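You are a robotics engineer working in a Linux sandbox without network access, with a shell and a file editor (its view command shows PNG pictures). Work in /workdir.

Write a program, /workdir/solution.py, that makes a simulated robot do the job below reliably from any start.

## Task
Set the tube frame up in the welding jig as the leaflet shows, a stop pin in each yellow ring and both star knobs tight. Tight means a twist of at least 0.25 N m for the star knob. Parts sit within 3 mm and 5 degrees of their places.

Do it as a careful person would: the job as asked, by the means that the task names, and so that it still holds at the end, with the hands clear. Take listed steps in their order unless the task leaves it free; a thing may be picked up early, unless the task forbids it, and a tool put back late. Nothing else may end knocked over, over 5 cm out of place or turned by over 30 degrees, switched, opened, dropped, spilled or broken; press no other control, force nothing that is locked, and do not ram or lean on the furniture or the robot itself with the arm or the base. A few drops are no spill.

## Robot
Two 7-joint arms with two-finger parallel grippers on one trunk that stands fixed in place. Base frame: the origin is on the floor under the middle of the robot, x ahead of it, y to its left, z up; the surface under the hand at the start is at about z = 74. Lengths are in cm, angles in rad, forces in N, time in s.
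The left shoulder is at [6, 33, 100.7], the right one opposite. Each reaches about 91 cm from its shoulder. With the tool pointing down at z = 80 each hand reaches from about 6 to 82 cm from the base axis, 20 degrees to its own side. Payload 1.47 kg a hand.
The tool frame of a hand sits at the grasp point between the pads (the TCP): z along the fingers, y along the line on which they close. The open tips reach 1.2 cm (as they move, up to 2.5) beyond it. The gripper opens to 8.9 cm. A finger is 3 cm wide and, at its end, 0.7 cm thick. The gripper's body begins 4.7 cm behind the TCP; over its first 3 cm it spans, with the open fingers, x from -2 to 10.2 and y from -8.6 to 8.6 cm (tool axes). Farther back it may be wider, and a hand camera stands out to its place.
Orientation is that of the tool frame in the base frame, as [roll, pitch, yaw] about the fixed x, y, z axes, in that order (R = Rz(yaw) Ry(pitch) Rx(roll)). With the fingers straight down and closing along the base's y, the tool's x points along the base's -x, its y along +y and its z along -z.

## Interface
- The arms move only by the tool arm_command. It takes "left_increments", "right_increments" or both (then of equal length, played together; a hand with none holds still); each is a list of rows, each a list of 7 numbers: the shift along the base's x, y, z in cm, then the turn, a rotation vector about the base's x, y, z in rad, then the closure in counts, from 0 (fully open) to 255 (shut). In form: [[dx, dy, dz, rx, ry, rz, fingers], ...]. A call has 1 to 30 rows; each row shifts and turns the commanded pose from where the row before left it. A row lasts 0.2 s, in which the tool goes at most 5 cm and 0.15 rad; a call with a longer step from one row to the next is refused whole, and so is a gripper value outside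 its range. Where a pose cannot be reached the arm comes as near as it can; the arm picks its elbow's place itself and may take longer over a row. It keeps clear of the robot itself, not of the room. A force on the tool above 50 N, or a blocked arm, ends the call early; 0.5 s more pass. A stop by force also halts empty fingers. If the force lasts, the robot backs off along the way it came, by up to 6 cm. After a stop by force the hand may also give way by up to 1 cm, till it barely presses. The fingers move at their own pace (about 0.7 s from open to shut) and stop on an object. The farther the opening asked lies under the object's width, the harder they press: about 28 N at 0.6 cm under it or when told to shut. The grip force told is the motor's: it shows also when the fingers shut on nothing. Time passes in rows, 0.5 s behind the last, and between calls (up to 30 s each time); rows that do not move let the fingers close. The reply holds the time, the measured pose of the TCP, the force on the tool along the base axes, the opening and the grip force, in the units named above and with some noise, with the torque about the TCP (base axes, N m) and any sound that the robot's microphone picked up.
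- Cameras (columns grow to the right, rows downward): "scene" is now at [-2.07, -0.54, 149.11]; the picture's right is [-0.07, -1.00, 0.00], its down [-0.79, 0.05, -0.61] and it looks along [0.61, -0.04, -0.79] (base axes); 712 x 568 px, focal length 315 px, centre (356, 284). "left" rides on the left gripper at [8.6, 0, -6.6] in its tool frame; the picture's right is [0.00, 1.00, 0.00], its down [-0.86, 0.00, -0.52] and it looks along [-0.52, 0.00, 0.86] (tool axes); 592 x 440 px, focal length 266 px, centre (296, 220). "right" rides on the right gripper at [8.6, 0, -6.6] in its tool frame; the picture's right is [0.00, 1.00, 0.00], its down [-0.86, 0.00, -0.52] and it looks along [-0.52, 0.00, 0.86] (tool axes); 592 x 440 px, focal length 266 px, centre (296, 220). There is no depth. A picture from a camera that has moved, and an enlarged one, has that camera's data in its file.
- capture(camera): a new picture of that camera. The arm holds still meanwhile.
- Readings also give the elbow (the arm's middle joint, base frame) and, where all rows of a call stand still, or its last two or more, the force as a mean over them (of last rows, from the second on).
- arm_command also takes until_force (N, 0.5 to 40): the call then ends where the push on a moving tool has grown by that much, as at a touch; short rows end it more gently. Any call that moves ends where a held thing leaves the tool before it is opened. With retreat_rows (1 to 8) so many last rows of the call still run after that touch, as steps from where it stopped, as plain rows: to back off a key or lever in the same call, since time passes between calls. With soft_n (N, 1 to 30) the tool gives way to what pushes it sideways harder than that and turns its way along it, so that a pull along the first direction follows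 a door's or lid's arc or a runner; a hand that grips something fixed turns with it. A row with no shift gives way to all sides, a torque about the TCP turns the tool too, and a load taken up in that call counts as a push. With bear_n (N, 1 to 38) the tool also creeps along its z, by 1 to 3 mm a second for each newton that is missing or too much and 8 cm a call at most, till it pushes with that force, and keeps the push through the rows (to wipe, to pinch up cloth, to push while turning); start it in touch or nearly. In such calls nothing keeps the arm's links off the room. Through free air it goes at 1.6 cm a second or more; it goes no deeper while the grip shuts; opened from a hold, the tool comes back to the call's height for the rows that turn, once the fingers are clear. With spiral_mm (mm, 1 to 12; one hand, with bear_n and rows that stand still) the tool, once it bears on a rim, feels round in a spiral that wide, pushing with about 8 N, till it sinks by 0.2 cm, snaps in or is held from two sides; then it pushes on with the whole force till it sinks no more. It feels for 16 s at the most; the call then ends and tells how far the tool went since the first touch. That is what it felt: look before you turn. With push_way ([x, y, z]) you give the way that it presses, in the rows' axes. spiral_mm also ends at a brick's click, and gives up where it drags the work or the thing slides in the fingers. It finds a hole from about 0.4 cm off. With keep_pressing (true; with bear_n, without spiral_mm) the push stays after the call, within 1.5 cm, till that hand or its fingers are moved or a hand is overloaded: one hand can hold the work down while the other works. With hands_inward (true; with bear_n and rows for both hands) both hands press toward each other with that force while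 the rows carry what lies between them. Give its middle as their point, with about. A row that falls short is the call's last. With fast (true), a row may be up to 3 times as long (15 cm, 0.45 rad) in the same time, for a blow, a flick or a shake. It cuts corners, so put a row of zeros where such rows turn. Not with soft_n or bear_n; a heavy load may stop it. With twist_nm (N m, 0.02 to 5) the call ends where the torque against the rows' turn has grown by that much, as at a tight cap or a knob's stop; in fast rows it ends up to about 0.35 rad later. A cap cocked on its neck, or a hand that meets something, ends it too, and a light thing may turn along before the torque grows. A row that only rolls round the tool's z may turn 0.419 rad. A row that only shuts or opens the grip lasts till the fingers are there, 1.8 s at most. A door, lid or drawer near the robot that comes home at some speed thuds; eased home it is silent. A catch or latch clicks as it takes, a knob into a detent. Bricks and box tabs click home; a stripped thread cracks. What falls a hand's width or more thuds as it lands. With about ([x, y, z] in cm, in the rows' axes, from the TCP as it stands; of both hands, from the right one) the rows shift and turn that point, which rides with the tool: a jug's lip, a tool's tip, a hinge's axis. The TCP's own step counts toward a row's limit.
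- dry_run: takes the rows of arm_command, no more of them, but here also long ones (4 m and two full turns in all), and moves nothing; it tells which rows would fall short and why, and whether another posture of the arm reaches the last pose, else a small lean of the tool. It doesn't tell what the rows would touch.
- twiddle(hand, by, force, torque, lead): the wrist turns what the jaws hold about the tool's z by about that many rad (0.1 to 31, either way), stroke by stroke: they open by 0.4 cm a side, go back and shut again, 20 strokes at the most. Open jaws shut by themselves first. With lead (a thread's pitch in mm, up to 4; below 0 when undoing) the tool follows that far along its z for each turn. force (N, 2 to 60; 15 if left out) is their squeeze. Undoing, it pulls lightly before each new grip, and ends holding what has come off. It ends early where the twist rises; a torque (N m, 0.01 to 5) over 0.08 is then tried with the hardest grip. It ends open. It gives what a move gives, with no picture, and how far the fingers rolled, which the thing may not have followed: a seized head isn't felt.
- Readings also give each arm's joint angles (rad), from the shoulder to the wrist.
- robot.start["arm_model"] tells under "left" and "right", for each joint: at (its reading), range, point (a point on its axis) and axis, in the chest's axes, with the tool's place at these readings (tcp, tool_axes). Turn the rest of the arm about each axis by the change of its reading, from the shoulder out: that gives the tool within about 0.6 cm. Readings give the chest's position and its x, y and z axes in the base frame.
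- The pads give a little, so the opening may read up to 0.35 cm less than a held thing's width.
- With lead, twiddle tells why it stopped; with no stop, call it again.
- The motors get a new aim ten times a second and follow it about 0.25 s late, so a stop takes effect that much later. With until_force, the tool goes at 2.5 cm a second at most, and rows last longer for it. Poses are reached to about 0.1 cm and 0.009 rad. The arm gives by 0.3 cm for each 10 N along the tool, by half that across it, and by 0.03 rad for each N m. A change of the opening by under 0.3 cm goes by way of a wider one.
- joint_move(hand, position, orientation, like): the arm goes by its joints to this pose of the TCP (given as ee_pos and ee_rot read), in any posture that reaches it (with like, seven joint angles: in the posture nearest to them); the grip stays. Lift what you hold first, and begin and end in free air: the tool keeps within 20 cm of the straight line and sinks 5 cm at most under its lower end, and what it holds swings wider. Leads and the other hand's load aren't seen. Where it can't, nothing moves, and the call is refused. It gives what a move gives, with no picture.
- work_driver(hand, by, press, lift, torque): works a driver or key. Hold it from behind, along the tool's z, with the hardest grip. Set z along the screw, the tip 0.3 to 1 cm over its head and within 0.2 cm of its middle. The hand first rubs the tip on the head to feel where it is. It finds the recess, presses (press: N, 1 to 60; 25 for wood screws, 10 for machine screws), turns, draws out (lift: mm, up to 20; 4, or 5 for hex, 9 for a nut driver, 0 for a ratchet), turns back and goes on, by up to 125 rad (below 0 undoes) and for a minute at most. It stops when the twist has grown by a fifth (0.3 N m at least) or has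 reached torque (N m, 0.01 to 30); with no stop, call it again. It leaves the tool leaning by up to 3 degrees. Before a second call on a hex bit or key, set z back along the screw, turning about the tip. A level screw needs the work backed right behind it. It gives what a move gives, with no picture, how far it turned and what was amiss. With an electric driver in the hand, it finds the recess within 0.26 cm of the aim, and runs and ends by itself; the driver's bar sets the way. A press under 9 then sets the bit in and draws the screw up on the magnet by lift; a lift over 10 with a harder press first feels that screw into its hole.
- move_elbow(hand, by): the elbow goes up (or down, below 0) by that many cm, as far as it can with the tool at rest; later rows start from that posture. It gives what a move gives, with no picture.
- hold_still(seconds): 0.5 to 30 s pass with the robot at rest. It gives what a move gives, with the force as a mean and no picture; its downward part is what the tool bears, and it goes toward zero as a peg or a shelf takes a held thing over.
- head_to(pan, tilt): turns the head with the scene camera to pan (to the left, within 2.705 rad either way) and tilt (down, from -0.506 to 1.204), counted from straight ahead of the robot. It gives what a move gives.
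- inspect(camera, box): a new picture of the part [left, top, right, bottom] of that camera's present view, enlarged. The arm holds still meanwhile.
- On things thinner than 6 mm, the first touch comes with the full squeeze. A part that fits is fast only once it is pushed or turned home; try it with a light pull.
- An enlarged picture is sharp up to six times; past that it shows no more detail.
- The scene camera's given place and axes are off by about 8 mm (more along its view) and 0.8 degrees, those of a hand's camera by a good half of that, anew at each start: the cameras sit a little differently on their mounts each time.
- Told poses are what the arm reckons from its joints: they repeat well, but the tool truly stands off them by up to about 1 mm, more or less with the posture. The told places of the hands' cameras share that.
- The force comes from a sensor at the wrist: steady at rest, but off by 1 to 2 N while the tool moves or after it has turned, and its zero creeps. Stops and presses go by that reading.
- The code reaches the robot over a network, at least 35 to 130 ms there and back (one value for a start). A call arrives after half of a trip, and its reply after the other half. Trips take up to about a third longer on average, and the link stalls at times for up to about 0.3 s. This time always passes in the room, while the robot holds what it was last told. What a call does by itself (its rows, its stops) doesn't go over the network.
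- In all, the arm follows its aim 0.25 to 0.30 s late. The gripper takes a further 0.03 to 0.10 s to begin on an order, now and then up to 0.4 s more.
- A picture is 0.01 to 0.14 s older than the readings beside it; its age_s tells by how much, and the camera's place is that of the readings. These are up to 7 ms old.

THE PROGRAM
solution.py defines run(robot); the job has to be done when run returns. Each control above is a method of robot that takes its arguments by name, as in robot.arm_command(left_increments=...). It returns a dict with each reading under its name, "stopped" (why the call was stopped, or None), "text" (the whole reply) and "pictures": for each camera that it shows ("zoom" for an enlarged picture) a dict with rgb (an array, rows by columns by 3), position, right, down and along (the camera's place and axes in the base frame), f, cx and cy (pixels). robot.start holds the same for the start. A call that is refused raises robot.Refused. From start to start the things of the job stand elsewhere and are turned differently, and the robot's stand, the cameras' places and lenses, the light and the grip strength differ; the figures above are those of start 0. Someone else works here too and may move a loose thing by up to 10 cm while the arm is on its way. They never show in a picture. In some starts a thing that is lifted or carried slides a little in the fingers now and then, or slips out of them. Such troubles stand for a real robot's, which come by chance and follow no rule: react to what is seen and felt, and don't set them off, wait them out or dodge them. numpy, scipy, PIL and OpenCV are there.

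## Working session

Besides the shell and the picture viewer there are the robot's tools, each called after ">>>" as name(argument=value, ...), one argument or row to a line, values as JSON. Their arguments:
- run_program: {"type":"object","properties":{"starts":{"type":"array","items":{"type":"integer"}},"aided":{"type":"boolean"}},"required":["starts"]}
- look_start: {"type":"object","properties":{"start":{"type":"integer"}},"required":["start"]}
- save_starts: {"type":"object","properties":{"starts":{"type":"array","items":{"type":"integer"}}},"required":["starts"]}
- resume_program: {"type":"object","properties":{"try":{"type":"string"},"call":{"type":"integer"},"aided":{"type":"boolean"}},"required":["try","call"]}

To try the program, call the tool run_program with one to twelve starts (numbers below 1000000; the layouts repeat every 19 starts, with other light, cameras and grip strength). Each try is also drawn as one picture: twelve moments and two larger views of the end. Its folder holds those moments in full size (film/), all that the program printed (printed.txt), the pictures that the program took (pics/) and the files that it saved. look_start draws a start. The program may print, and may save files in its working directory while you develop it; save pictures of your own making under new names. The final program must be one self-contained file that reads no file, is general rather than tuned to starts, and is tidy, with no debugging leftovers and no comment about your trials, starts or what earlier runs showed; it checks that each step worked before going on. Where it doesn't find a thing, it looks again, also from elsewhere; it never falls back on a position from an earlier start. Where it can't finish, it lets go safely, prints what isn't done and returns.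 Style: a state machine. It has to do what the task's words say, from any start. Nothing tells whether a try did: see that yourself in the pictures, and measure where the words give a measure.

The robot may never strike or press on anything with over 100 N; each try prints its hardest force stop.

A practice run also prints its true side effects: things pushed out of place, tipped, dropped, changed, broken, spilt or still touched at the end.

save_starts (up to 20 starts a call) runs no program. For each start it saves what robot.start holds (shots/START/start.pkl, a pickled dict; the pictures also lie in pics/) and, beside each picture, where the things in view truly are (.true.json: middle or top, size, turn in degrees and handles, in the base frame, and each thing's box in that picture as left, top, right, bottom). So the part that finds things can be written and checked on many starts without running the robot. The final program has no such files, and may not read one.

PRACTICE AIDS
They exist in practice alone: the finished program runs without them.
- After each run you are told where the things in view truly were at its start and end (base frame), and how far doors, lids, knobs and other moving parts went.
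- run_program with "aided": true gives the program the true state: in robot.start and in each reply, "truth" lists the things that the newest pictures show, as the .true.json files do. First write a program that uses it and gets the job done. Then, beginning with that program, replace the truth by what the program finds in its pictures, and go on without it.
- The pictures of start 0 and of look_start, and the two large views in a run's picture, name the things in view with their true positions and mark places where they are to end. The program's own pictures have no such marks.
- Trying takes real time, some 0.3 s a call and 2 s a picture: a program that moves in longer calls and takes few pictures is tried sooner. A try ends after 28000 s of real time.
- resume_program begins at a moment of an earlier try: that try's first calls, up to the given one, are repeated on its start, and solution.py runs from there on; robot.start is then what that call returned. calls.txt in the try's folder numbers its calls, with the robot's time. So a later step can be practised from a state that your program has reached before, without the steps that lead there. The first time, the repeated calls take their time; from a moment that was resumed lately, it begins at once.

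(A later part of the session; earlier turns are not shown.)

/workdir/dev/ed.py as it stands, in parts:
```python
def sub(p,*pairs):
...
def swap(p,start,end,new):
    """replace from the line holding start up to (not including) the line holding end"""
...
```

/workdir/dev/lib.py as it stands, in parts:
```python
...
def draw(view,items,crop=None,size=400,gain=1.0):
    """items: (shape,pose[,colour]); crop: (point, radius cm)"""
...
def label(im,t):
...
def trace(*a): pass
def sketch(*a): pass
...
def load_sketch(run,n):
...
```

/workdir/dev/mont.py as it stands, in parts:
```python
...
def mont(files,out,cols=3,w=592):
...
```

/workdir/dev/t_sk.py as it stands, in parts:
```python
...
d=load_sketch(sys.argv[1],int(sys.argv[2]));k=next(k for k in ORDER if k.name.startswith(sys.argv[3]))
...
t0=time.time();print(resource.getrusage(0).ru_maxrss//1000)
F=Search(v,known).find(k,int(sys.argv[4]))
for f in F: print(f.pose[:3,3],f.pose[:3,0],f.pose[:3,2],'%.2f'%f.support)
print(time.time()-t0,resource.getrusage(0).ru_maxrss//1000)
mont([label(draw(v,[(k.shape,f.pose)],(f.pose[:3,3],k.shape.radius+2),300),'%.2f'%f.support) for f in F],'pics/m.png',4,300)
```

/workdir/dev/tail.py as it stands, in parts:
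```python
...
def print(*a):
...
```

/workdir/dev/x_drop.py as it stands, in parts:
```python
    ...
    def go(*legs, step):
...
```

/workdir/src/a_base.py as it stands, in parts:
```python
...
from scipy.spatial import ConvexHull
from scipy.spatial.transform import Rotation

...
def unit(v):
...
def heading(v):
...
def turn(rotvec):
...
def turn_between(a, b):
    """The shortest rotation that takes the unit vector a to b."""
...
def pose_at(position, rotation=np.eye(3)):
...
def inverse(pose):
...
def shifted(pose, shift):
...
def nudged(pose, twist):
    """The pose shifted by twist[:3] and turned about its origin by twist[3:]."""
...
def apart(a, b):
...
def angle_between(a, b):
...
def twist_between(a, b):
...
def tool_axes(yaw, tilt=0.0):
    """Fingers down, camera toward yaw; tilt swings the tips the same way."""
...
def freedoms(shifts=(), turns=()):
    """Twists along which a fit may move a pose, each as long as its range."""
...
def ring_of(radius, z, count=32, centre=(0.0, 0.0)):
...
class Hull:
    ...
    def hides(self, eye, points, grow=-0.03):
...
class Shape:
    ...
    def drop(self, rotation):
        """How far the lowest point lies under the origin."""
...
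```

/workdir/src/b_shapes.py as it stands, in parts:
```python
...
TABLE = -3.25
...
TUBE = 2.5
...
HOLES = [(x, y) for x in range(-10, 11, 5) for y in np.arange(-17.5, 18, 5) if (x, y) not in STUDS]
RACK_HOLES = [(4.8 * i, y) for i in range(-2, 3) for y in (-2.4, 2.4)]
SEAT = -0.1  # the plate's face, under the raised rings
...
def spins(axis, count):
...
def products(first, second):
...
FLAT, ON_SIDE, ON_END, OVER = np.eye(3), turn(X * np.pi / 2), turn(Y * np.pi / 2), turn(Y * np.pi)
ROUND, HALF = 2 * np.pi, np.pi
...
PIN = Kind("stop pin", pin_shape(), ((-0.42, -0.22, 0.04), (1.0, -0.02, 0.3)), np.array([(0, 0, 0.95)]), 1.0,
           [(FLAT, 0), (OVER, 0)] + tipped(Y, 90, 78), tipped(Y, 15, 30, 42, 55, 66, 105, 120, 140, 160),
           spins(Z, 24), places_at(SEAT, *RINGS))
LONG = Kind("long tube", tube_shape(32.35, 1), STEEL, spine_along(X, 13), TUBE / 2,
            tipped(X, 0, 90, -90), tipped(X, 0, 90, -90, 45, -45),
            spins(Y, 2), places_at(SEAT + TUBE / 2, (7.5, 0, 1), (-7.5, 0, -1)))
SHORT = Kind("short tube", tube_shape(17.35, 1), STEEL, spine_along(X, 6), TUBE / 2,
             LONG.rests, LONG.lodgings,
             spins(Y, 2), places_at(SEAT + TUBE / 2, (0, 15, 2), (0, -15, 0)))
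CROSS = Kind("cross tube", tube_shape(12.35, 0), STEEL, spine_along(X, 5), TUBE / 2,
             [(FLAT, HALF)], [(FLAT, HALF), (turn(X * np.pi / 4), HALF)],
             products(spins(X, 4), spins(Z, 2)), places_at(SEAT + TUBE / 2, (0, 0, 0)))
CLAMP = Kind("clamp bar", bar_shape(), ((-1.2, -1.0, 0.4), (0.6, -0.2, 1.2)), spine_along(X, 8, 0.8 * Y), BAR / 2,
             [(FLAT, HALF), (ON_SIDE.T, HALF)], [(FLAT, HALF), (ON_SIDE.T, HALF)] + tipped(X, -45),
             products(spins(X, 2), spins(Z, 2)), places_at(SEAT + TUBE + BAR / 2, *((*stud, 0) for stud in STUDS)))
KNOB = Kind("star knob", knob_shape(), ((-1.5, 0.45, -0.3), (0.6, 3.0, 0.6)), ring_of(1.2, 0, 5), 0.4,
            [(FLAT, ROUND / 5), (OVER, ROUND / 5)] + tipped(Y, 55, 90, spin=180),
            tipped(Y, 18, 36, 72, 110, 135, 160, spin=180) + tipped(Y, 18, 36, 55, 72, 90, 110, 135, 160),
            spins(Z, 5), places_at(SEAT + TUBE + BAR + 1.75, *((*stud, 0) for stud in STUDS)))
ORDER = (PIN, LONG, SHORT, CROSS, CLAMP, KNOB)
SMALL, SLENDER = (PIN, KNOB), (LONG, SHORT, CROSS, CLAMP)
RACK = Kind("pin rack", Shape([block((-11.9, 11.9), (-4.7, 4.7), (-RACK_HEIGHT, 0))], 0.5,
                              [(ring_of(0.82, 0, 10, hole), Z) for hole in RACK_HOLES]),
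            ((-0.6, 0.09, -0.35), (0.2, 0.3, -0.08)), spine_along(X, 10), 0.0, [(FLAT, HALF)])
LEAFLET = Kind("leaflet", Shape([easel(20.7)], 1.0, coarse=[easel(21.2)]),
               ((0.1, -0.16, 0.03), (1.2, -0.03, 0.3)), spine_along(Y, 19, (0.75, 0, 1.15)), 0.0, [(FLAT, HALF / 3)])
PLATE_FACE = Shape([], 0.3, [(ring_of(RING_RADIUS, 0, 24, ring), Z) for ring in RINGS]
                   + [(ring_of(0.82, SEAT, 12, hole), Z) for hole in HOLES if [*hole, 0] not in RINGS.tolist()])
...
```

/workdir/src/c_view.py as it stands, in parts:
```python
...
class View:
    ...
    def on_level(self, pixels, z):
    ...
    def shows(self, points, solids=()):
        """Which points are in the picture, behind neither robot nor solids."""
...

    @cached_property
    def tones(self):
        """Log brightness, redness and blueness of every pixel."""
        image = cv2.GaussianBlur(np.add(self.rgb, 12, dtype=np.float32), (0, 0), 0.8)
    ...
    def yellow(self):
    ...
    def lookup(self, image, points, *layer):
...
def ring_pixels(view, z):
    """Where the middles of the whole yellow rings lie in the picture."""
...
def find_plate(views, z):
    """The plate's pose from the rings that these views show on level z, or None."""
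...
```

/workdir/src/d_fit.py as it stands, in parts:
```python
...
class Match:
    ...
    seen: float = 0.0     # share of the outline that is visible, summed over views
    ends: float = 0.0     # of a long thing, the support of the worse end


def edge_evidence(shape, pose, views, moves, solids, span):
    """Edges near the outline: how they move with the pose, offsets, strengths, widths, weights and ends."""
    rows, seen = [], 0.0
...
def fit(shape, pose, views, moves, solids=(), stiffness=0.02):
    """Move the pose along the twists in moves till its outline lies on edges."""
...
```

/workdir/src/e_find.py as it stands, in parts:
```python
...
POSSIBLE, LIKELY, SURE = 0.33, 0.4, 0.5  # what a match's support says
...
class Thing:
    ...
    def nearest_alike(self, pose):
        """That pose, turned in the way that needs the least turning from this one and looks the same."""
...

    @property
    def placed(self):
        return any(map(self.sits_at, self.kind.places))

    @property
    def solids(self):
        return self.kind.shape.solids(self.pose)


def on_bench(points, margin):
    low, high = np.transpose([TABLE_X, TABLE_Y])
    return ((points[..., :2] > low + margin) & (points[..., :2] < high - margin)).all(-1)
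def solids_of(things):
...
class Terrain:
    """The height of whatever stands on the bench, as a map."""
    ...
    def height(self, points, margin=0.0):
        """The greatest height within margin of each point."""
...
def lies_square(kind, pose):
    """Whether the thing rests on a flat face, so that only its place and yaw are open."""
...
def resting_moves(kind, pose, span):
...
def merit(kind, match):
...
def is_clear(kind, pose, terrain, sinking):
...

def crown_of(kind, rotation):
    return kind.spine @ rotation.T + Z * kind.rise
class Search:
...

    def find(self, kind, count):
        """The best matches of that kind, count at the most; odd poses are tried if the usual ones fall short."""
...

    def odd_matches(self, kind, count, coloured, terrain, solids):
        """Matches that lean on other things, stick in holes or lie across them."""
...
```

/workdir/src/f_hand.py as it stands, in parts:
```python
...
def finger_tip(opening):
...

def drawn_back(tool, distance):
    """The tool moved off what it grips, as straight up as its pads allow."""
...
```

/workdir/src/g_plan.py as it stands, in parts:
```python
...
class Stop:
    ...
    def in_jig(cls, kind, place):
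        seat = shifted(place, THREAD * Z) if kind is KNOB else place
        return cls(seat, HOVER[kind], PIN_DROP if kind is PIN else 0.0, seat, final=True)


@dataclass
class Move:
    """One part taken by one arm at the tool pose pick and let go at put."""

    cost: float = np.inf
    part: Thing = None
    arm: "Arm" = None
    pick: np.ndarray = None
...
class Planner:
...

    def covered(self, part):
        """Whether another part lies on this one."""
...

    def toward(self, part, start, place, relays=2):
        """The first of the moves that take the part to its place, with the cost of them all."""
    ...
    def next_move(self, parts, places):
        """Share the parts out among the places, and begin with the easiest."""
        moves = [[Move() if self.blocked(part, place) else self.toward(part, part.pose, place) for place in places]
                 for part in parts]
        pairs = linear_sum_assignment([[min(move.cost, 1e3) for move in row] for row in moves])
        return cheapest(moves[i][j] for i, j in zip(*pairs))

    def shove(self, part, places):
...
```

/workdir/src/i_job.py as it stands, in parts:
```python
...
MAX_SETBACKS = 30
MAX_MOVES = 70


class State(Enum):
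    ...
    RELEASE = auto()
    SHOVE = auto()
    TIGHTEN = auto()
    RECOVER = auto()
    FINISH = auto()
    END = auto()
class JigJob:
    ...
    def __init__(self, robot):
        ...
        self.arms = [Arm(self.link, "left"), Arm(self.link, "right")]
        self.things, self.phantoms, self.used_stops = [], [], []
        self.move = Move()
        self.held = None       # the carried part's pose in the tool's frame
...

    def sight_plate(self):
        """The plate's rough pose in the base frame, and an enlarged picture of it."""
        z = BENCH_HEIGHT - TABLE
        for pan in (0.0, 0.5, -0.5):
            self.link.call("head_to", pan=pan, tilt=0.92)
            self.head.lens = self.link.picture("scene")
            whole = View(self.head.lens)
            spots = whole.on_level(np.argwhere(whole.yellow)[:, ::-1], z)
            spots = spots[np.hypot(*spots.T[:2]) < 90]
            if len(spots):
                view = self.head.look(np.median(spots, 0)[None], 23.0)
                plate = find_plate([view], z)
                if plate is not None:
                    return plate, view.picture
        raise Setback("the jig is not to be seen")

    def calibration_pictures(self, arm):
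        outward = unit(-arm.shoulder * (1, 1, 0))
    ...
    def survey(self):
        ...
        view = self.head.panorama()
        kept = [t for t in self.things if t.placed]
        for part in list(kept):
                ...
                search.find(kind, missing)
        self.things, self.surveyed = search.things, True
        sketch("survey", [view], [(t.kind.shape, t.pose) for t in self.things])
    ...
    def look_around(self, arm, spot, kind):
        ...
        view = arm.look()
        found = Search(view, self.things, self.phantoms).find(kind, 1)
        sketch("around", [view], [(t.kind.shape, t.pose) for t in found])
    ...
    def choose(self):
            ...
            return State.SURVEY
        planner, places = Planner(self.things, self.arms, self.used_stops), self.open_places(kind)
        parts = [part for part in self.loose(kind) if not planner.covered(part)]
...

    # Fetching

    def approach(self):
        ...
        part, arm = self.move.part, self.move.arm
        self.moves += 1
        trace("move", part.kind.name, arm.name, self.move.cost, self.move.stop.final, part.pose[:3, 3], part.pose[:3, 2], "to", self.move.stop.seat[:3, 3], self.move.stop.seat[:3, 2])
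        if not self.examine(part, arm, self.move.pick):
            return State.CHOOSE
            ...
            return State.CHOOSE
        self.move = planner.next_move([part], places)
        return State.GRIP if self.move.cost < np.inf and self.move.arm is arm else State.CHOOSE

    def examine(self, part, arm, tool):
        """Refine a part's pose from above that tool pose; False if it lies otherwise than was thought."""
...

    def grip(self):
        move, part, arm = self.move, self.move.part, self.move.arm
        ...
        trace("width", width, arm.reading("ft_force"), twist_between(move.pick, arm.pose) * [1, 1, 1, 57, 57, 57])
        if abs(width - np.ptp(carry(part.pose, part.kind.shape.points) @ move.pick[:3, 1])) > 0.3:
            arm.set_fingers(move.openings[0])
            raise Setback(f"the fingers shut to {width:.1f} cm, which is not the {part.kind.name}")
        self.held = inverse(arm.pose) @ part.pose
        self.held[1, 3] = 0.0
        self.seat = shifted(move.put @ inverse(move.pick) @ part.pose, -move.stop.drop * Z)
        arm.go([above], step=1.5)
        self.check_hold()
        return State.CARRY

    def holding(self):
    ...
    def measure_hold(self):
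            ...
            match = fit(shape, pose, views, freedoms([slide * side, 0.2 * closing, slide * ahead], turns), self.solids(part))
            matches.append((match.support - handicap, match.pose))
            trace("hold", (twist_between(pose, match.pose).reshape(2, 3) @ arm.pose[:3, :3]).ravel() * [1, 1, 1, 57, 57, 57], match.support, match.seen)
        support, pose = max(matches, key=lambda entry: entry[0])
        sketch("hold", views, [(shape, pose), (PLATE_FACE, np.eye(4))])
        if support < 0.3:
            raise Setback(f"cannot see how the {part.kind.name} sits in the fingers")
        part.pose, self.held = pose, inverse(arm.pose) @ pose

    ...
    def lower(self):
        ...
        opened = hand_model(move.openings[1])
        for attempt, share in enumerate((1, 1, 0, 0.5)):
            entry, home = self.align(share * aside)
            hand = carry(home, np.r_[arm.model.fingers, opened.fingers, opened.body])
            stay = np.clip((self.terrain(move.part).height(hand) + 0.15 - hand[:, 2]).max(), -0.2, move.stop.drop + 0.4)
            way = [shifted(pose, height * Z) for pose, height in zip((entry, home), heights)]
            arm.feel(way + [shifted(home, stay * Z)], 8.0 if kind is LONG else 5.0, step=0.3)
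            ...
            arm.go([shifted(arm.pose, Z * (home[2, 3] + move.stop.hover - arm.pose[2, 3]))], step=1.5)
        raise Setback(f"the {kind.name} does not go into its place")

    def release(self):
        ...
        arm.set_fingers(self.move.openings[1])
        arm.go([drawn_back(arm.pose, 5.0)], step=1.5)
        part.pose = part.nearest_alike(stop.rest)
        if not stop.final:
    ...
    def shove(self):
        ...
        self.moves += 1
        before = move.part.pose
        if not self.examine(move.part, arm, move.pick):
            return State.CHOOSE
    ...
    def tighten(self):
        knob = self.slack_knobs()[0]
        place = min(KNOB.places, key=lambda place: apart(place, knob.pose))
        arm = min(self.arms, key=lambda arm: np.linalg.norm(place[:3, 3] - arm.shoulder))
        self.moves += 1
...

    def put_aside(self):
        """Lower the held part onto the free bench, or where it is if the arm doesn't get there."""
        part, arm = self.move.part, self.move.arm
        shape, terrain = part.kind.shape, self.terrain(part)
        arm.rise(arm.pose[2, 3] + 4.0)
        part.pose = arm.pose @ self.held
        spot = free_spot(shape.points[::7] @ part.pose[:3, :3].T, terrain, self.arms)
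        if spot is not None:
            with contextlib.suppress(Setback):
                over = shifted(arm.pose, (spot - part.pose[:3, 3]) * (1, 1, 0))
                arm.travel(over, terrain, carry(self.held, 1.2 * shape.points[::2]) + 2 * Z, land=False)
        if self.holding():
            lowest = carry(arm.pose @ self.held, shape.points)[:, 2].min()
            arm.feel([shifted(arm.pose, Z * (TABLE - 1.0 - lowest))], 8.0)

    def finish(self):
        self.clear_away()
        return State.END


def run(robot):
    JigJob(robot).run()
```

```bash
cd /workdir && cat > /tmp/e.py <<'E'
import sys;sys.path.insert(0,'dev')
from ed import *
sub('a_base.py',('from scipy.spatial.transform','from scipy.spatial.distance import cdist\nfrom scipy.spatial.transform'))
sub('c_view.py',('    @property\n    def yellow(self):\n        _, redness, blueness = cv2.split(self.tones)','    @cached_property\n    def yellow(self):\n        redness, blueness = self.tones[..., 1], self.tones[..., 2]'))
sub('d_fit.py',('''the support of the worse end
''','''the support of the worse end

    def beats(self, support):
        return self.support > support and self.ends > 0.6 * support
'''))
swap('e_find.py','    def find(self','    def odd_matches','''    def find(self, counts):
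        """The best matches, of each kind so many at the most; odd poses are tried where the usual ones fall short."""
        candidates, missing, first_new = [], dict(counts), len(self.things)
        for matcher, kind in itertools.product((self.usual_matches, self.odd_matches), counts):
            if missing[kind]:
                solids = solids_of(self.things)
                coloured = cv2.inRange(self.view.tones, *(self.wood + kind.colour)) & self.unclaimed
                for match in matcher(kind, 10 + 14 * missing[kind], coloured, Terrain(solids), solids):
                    thing = Thing(kind, match.pose, merit(kind, match), unit(self.view.eye - match.pose[:3, 3]))
                    thing.support += 0.1 * thing.placed
                    candidates.append(thing)
                self.accept(candidates, missing, SURE)
        self.accept(candidates, missing, POSSIBLE)
        return self.things[first_new:]

    def accept(self, candidates, missing, needed):
        for thing in sorted(candidates, key=lambda thing: -thing.support):
            if missing[thing.kind] and thing.support > needed and self.is_new(thing):
                missing[thing.kind] -= 1
                self.claim(thing)

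    def is_new(self, thing):
        crown = thing.pose[:3, 3] + crown_of(thing.kind, thing.pose[:3, :3])
        in_sight = self.view.lookup(self.unclaimed, crown) & self.view.shows(crown, solids_of(self.things))
        return in_sight.mean() > 0.6 and not any(
            t.kind is thing.kind and apart(t.pose, thing.pose) < 0.6
            and angle_between(t.pose, t.nearest_alike(thing.pose)) < 0.25 for t in self.phantoms)

    def usual_matches(self, kind, count, coloured, terrain, solids):
        """Matches on level ground, in holes, on studs and in the kind's own places."""
        view, seats = self.view, kind.places
        if kind is PIN:
            seats = [pose_at((*hole, SEAT)) for hole in HOLES]
            seats += [t.pose @ pose_at((*hole, 0)) for t in self.things if t.kind is RACK for hole in RACK_HOLES]
        if kind is CLAMP:
            seats = [nudged(seat, np.r_[0 * Z, spin * Z]) for seat in seats for spin in np.arange(-10, 11) * 0.06]
        seats = [seat for seat in seats if view.lookup(coloured, carry(seat, crown_of(kind, FLAT))).mean() > 0.5]
        guesses = self.guesses(kind, kind.rests, coloured, terrain, solids)
        poses = list(itertools.islice((pose for pose in guesses if is_clear(kind, pose, terrain, 0.3)), count))
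        if kind is KNOB:
            yield from (knob_on_stud(seat, [view], solids) for seat in seats)
        for pose in poses + seats:
            yield fit(kind.shape, pose, [view], resting_moves(kind, pose, 0.4), solids)

''')
sub('e_find.py',('def crown_of(','''def still_shows(part, view, solids):
    """Whether a part that was in its place is still about there; a clear change of its pose is noted."""
    if part.kind is PIN:
        ring = part.pose[:3, 3] * (1, 1, 0) + ring_of(1.2, 0)
        return view.lookup(view.yellow, ring[part.solids[0].hides(view.eye, ring, -0.2)]).mean() < 0.5
    shape, moves = part.kind.shape, resting_moves(part.kind, part.pose, 0.3)
    match = fit(shape, part.pose, [view], moves, solids)
    if part.kind in SLENDER and not match.beats(SURE):
        moved = fit(shape, part.pose, [view], np.r_[3 * moves, freedoms([3 * part.pose[:3, 0]])], solids)
        match = moved if moved.ends > max(match.ends + 0.2, 0.45) else match
    if match.beats(SURE) and (apart(match.pose, part.pose) > 0.4 or angle_between(match.pose, part.pose) > 0.03):
        part.pose = match.pose
    return match.seen < 0.25 or match.support > 0.3


def crown_of('''),('''    @property
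    def solids(self):
        return self.kind''','''    @property
    def nearest_place(self):
        return min(self.kind.places, key=lambda place: apart(place, self.pose))

    @property
    def solids(self):
        return self.kind'''))
sub('f_hand.py',('def drawn_back(','''def between_pads(points):
    """Those of the points, in the tool's frame, on which the pads can close."""
    return points[(abs(points[:, 0]) < PAD) & (points[:, 2] < finger_tip(TUBE))]


def pinches(part):
    """Any tool poses at which the pads meet the part at opposite spots, each with an opening and a cost."""
    points, radius = carry(part.pose, part.kind.shape.points), part.kind.shape.radius
    for yaw, tilt, aside, depth in itertools.product(
            np.arange(36) * ROUND / 36, (0, 0.35, 0.7), (0, 0.3, -0.3, 0.6, -0.6), (0.7, 0.1, -0.5, -1.1)):
        axes = tool_axes(heading(part.pose[:3, 0]) + yaw, tilt)
        tool = pose_at(part.pose[:3, 3] + axes @ (aside * radius, 0, depth - finger_tip(TUBE)), axes)
        pinched = between_pads(carry(inverse(tool), points))
        if len(pinched) and 0.9 < np.ptp(pinched[:, 1]) < 5:
            sides = pinched[:, 1].min(), pinched[:, 1].max()
            pinched = pinched[pinched[:, 2] < finger_tip(TUBE) - 0.3]
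            spots = (pinched[abs(pinched[:, 1] - side) < 0.08, ::2] for side in sides)
            skew = cdist(*spots).min(initial=np.inf) / np.ptp(sides)
            if skew < 0.45:
                opening = np.ceil(2 * np.ptp(sides) + 1.2) / 2
                yield shifted(tool, np.mean(sides) * axes[:, 1]), opening, 10 * skew + 3 * abs(aside) - 2 * depth


def drawn_back('''))
swap('g_plan.py','    def covered','    def toward','''    def covering(self, part):
        """The parts that lie on this one."""
        top = carry(part.pose, 0.8 * part.kind.shape.points) + 0.7 * Z
        return [t for t in self.things if t.kind in ORDER and t.pose[2, 3] > part.pose[2, 3] + 1 and t.holds_any(top)]

    def blocking(self, part, place):
        """The other loose parts that lie at that place."""
        points = carry(place, part.kind.shape.points[::3] * (0.8, 0.9, 0.9)) + np.array([0, 2, 4])[:, None, None] * Z
        return [t for t in self.things if t.kind in ORDER and t is not part and not t.placed and t.holds_any(points)]

''')
sub('e_find.py',('''        return self.kind.shape.solids(self.pose)
''','''        return self.kind.shape.solids(self.pose)

    def holds_any(self, points):
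        return any((hull.distance(points) < 0).any() for hull in self.solids)
'''))
sub('g_plan.py',('self.blocked(','self.blocking('),('''        pairs = linear_sum_assignment([[min(move.cost, 1e3) for move in row] for row in moves])
        return cheapest(moves[i][j] for i, j in zip(*pairs))
''','''        costs = np.reshape([[min(move.cost, 1e3) for move in row] for row in moves], (len(parts), len(places)))
        return cheapest(moves[i][j] for i, j in zip(*linear_sum_assignment(costs)))

    def pluck(self, part):
        """The best pinch for a part that is only to be laid aside."""
        return cheapest(Move(cost + arm.strain(tool) + crowding(tool[None], opening, self.terrain(part), arm.shoulder)[0],
                             part, arm, tool, openings=(opening,))
                        for tool, opening, cost in pinches(part) for arm in self.arms)
'''))
sub('i_job.py',('    SHOVE = auto()\n','    SHOVE = auto()\n    PLUCK = auto()\n    RESEAT = auto()\n'),
('''        self.things, self.phantoms, self.used_stops = [], [], []
''','''        self.things = []
        self.phantoms = []     # sightings that a close look has disproved
        self.used_stops = []   # where the present part has been put down on its way
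        self.doubted = []      # placed tubes that may be keeping another out
'''))
swap('i_job.py','    def sight_plate','    def calibration_pictures','''    def sight_plate(self):
        """The plate's rough pose in the base frame, and an enlarged picture of it."""
        z = BENCH_HEIGHT - TABLE
        for pan in (0.0, 0.6, -0.6):
            self.link.call("head_to", pan=pan, tilt=0.92)
            self.head.lens = self.link.picture("scene")
            for distance, bearing in itertools.product((60, 35, 85), (0, 0.5, -0.5)):
                view = self.head.look(turn(Z * (pan + bearing))[None] @ (distance, 0, z), 28.0)
                rings = view.on_level(ring_pixels(view, z), z)
                if len(rings):
                    view = self.head.look(rings.mean(0)[None], 23.0)
                    plate = find_plate([view], z)
                    if plate is not None:
                        return plate, view.picture
        raise Setback("the jig is not to be seen")

''')
swap('i_job.py','        kept = [t for t in self.things if t.placed]','        self.things, self.surveyed','''        placed = [t for t in self.things if t.placed]
        kept = [part for part in placed if still_shows(part, view, solids_of(t for t in placed if t is not part))]
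        search = Search(view, kept, self.phantoms)
        search.find({kind: max(len(kind.places), 1) - sum(t.kind is kind for t in kept)
                     for kind in (LEAFLET, RACK, LONG, SHORT, CROSS, CLAMP, KNOB, PIN)})
        trace("lost", *[(t.kind.name, t.pose[:3, 3], t in kept) for t in placed if t not in kept or not t.placed])
''')
sub('i_job.py',('.find(kind, 1)','.find({kind: 1})'))
swap('i_job.py','        planner, places = Planner(self.things, self.arms, self.used_stops), self','    # Fetching','''        self.doubted = [t for t in self.doubted if t in self.things and t.placed]
        if self.doubted:
            return State.RESEAT
        planner, places = Planner(self.things, self.arms, self.used_stops), self.open_places(kind)
        parts = [part for part in self.loose(kind) if not planner.covering(part)]
        if self.adopt(planner.next_move(parts, places)):
            return State.APPROACH
        if not self.surveyed:
            return State.SURVEY
        if self.adopt(cheapest(planner.shove(part, places) for part in parts)):
            return State.SHOVE
        in_the_way = [t for part in self.loose(kind) for place in places
                      for t in planner.covering(part) + planner.blocking(part, place)]
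        if self.adopt(cheapest(planner.pluck(t) for t in set(in_the_way or parts) if not t.tight)):
            return State.PLUCK
        return State.SEEK if self.searches < MAX_SEARCHES else State.FINISH

    def adopt(self, move):
        """Make that the present move, if it is a possible one."""
        if move.cost < np.inf:
            self.move = move
        return move.cost < np.inf

''')
sub('i_job.py',('MAX_MOVES = 70\n','MAX_MOVES = 90\nMAX_SEARCHES = 5\n'),
('''        self.move = planner.next_move([part], places)
        return State.GRIP if self.move.cost < np.inf and self.move.arm is arm else State.CHOOSE
''','''        return State.GRIP if self.adopt(planner.next_move([part], places)) and self.move.arm is arm else State.CHOOSE

    def pluck(self):
        """Pinch a part that is wedged or in the way, to lay it aside."""
        part, arm = self.move.part, self.move.arm
        trace("pluck", part.kind.name, arm.name, self.move.cost, part.pose[:3, 3], part.pose[:3, 2])
        ready = self.examine() and self.adopt(Planner(self.things, [arm]).pluck(part))
        return State.GRIP if ready else State.CHOOSE

    def reseat(self):
        """Measure a placed tube from close by, and set it in afresh unless it lies just right."""
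        part = self.doubted.pop()
        place = part.nearest_place

        def planned(arms):
            return self.adopt(Planner(self.things, arms).toward(part, part.pose, place, relays=0))

        ready = planned(self.arms) and self.examine() and apart(part.pose, place) > 0.1 and planned([self.move.arm])
        return State.GRIP if ready else State.CHOOSE
'''),('''        self.moves += 1
        trace("move"''','''        trace("move"'''),('self.examine(part, arm, self.move.pick)','self.examine()'),
('''        self.moves += 1
        before = move.part.pose
        if not self.examine(move.part, arm, move.pick):''','''        before = move.part.pose
        if not self.examine():'''),
('''        place = min(KNOB.places, key=lambda place: apart(place, knob.pose))
''','''        place = knob.nearest_place
'''))
swap('i_job.py','    def examine(self','    def grip(self','''    def examine(self):
        """Refine the part's pose from above; False if it lies otherwise than was thought."""
        part, kind = self.move.part, self.move.part.kind
        self.moves += 1
        self.clear_away(but=self.move.arm)
        views, solids, starts = self.close_views(), self.solids(part), [part.pose]
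        if not lies_square(kind, part.pose):
            rolls = (0, 0.4, -0.4) if kind in SLENDER else (0,)
            starts = [nudged(part.pose, np.r_[np.multiply(part.sight, depth), roll * part.pose[:3, 0]])
                      for depth in range(-3, 4) for roll in rolls]
        match = max((fit(kind.shape, start, views, resting_moves(kind, start, 0.7), solids) for start in starts),
                    key=lambda match: merit(kind, match))
        match = fit(kind.shape, match.pose, views, resting_moves(kind, match.pose, 0.5), solids)
        trace("examined", twist_between(part.pose, match.pose) * [1, 1, 1, 57, 57, 57], match.support, match.ends, match.seen)
        sketch("examine", views, [(kind.shape, match.pose)])
        if match.beats(LIKELY) or (match.support > LIKELY and Thing(kind, match.pose).placed):
            part.pose, part.support = match.pose, 1.0
            return True
        self.things.remove(part)
        self.phantoms.append(part)
        found = self.look_around(self.move.arm, part.pose[:3, 3], kind)
        if not found or found[0].support < LIKELY or apart(found[0].pose, part.pose) > 3:
            raise Setback(f"the {kind.name} is not where it was seen")
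        self.things += found
        return False

    def close_views(self):
        """The part from over where it is to be gripped, and from more sides unless it lies square on the bench."""
        part, arm, tool, terrain = self.move.part, self.move.arm, self.move.pick, self.terrain()
        arm.opening = GRASPS[part.kind].width + 3.0
        arm.travel(drawn_back(tool, 6.0), terrain, land=False)
        points = carry(part.pose, part.kind.shape.points)
        raised = part.kind in SLENDER and part.pose[2, 3] > TABLE + TUBE
        views = self.views_of(part, arm) if raised else [arm.look(points)]
        if not lies_square(part.kind, part.pose):
            pivot = pose_at(part.pose[:3, 3])
            asides = np.array([nudged(pivot, np.r_[Z, spin * tool[:3, 2]]) @ inverse(pivot) @ arm.pose
                               for spin in (0.8, -0.8)])
            costs = np.minimum(crowding(asides, arm.opening, terrain, arm.shoulder), 9) + arm.strain(asides)
            if costs.min() < np.inf:
                arm.travel(asides[costs.argmin()], terrain, land=False)
                views.append(arm.look(points))
        return views

''')
sub('i_job.py',('''        if abs(width - np.ptp(carry(part.pose, part.kind.shape.points) @ move.pick[:3, 1])) > 0.3:
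''','''        across = between_pads(carry(inverse(move.pick) @ part.pose, part.kind.shape.points))[:, 1]
        if abs(width - np.ptp(across)) > (0.3 if move.stop else 0.6):
'''),('''        self.held[1, 3] = 0.0
        self.seat = shifted(move.put @ inverse(move.pick) @ part.pose, -move.stop.drop * Z)
        arm.go([above], step=1.5)
        self.check_hold()
        return State.CARRY
''','''        self.held[1, 3] = (inverse(move.pick) @ part.pose)[1, 3]
        arm.go([above], step=1.5)
        self.check_hold()
        if move.stop is None:
            return State.RECOVER
        self.seat = shifted(move.put @ inverse(move.pick) @ part.pose, -move.stop.drop * Z)
        return State.CARRY
'''),
('matches.append((match.support - handicap, match.pose))','matches.append((match.support - handicap, match))'),
('''        support, pose = max(matches, key=lambda entry: entry[0])
        sketch("hold", views, [(shape, pose), (PLATE_FACE, np.eye(4))])
        if support < 0.3:''','''        match = max(matches, key=lambda entry: entry[0])[1]
        sketch("hold", views, [(shape, match.pose), (PLATE_FACE, np.eye(4))])
        if not match.beats(0.3):'''),('part.pose, self.held = pose, inverse(arm.pose) @ pose','part.pose, self.held = match.pose, inverse(arm.pose) @ match.pose'),
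('''.ravel() * [1, 1, 1, 57, 57, 57], match.support, match.seen)''','''.ravel() * [1, 1, 1, 57, 57, 57], match.support, match.ends, match.seen)'''),
('''        raise Setback(f"the {kind.name} does not go''','''        if kind in (LONG, SHORT, CROSS):
            self.doubted = [t for tube in (SHORT, LONG) for t in self.things if t.kind is tube and t.placed]
        raise Setback(f"the {kind.name} does not go'''),('enumerate((1, 1, 0, 0.5))','enumerate((1, 0, 1, 0.4))'),
('''            stay = np.clip((self.terrain(move.part).height(hand) + 0.15 - hand[:, 2]).max(), -0.2, move.stop.drop + 0.4)
''','''            stay = (self.terrain(move.part).height(hand) - hand[:, 2]).max() + (-0.15 if move.stop.topples else 0.15)
            stay = np.clip(stay, -0.2, move.stop.drop + 0.4)
'''),
('''        arm.go([drawn_back(arm.pose, 5.0)], step=1.5)
''','''        if stop.topples:
            arm.go([shifted(arm.pose, 2.0 * unit(stop.fall * (1, 1, 0)) + 0.3 * Z)], step=0.4)
        arm.go([drawn_back(arm.pose, 5.0)], step=1.5)
'''))
sub('g_plan.py',('''seat, final=True)
''','''seat, final=True)

    @property
    def fall(self):
        return (self.rest - self.seat)[:3, 3]

    @property
    def topples(self):
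        return self.fall[2] < -0.1
'''))
swap('i_job.py','    def put_aside','    def finish','''    def put_aside(self):
        """Lower the held part onto the free bench, or where it is if the arm doesn't get there."""
        part, arm = self.move.part, self.move.arm
        shape, terrain = part.kind.shape, self.terrain(part)
        arm.rise(arm.pose[2, 3] + 4.0)
        rotation, tools = (arm.pose @ self.held)[:3, :3], []
        if part.kind in SLENDER:
            rotation = turn_between(rotation[:, 0], unit(rotation[:, 0] * (1, 1, 0))) @ rotation
        for turned in products(spins(Z, 8), [rotation]):
            spot = free_spot(shape.points[::7] @ turned.T, terrain, self.arms)
            if spot is not None:
                tools.append(pose_at(spot + Z * (shape.drop(turned) + 4.0), turned) @ inverse(self.held))
        if tools:
            with contextlib.suppress(Setback):
                load = carry(self.held, 1.2 * shape.points[::2]) + 2 * Z
                arm.travel(min(tools, key=arm.strain), terrain, load, land=False)
        if self.holding():
            lowest = carry(arm.pose @ self.held, shape.points)[:, 2].min()
            arm.feel([shifted(arm.pose, Z * (TABLE - 1.0 - lowest))], 8.0)

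''')
sub('dev/t_sk.py',('.find(k,int(sys.argv[4]))','.find({k:int(sys.argv[4])})'))
E
python3 /tmp/e.py; python3 dev/build.py; cat > dev/t_sv.py <<'E'
"""redo surveys: run:n[:m] (placed things taken from sketch m, default n-1)"""
from lib import *
cv2.setNumThreads(1)
ims=[]
for a in sys.argv[1:]:
    r,n,*m=a.split(':');d=load_sketch(r,int(n));v=d['views'][0];t0=time.time()
    placed=[t for t in load_sketch(r,int(m[0]) if m else int(n)-1)['others'] if t.placed] if int(n)>1 else []
    kept=[p for p in placed if still_shows(p,v,solids_of(t for t in placed if t is not p))]
    F=Search(v,kept).find({k:max(len(k.places),1)-sum(t.kind is k for t in kept) for k in (LEAFLET,RACK,LONG,SHORT,CROSS,CLAMP,KNOB,PIN)})
    print(a,'%.0fs'%(time.time()-t0),len(F)+len(kept),'lost',[(t.kind.name,t.pose[:3,3],t in kept) for t in placed if t not in kept or not t.placed])
    for f in F:
        if f.support<.5 or not lies_square(f.kind,f.pose) or (f.kind in ORDER and f.pose[2,3]>0):
            print('   ',f.kind.name,f.pose[:3,3],f.pose[:3,0],f.pose[:3,2],'%.2f'%f.support)
            ims.append(label(draw(v,[(f.kind.shape,f.pose)],(f.pose[:3,3],f.kind.shape.radius+2),360),a+' %.2f'%f.support))
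mont(ims,'pics/m.png',4,360)
E
grep -h "sketch.*survey" runs/016_start6/trace.txt | tr '\n' ' '; python3 dev/t_sv.py 016_start15:43 016_start6:118 016_start18:70 016_start11:71 015_start8:1
```

```text
2148 lines
ATTR? capture 2141
sketch 1 survey sketch 12 survey sketch 20 survey sketch 28 survey sketch 42 survey sketch 44 survey sketch 57 survey sketch 62 survey sketch 66 survey sketch 71 survey sketch 75 survey sketch 80 survey sketch 88 survey sketch 94 survey sketch 98 survey sketch 102 survey sketch 106 survey sketch 108 survey sketch 118 survey 016_start15:43 17s 21 lost []
    long tube [-4.92 -9.26  2.2 ] [-0.31 -0.95 -0.08] [-0.01 -0.08  1.  ] 0.69
016_start6:118 7s 20 lost []
    star knob [27.99 29.13 -1.33] [ 0.02 -0.11  0.99] [-0.11  0.99  0.11] 0.49
016_start18:70 5s 21 lost []
    cross tube [-0.18 -5.79  1.15] [1.   0.06 0.  ] [0. 0. 1.] 0.35
016_start11:71 7s 21 lost []
015_start8:1 33s 21 lost []
    stop pin [-18.33  30.8   -2.08] [ 0. -0. -1.] [-0.97  0.23 -0.  ] 0.56
    stop pin [ 8.28 22.1  -2.01] [ 0.    0.01 -1.  ] [-0.02 -1.   -0.01] 0.53
    stop pin [-11.65  22.95  -2.07] [-0.03  0.08 -1.  ] [-0.08  0.99  0.08] 0.40
```

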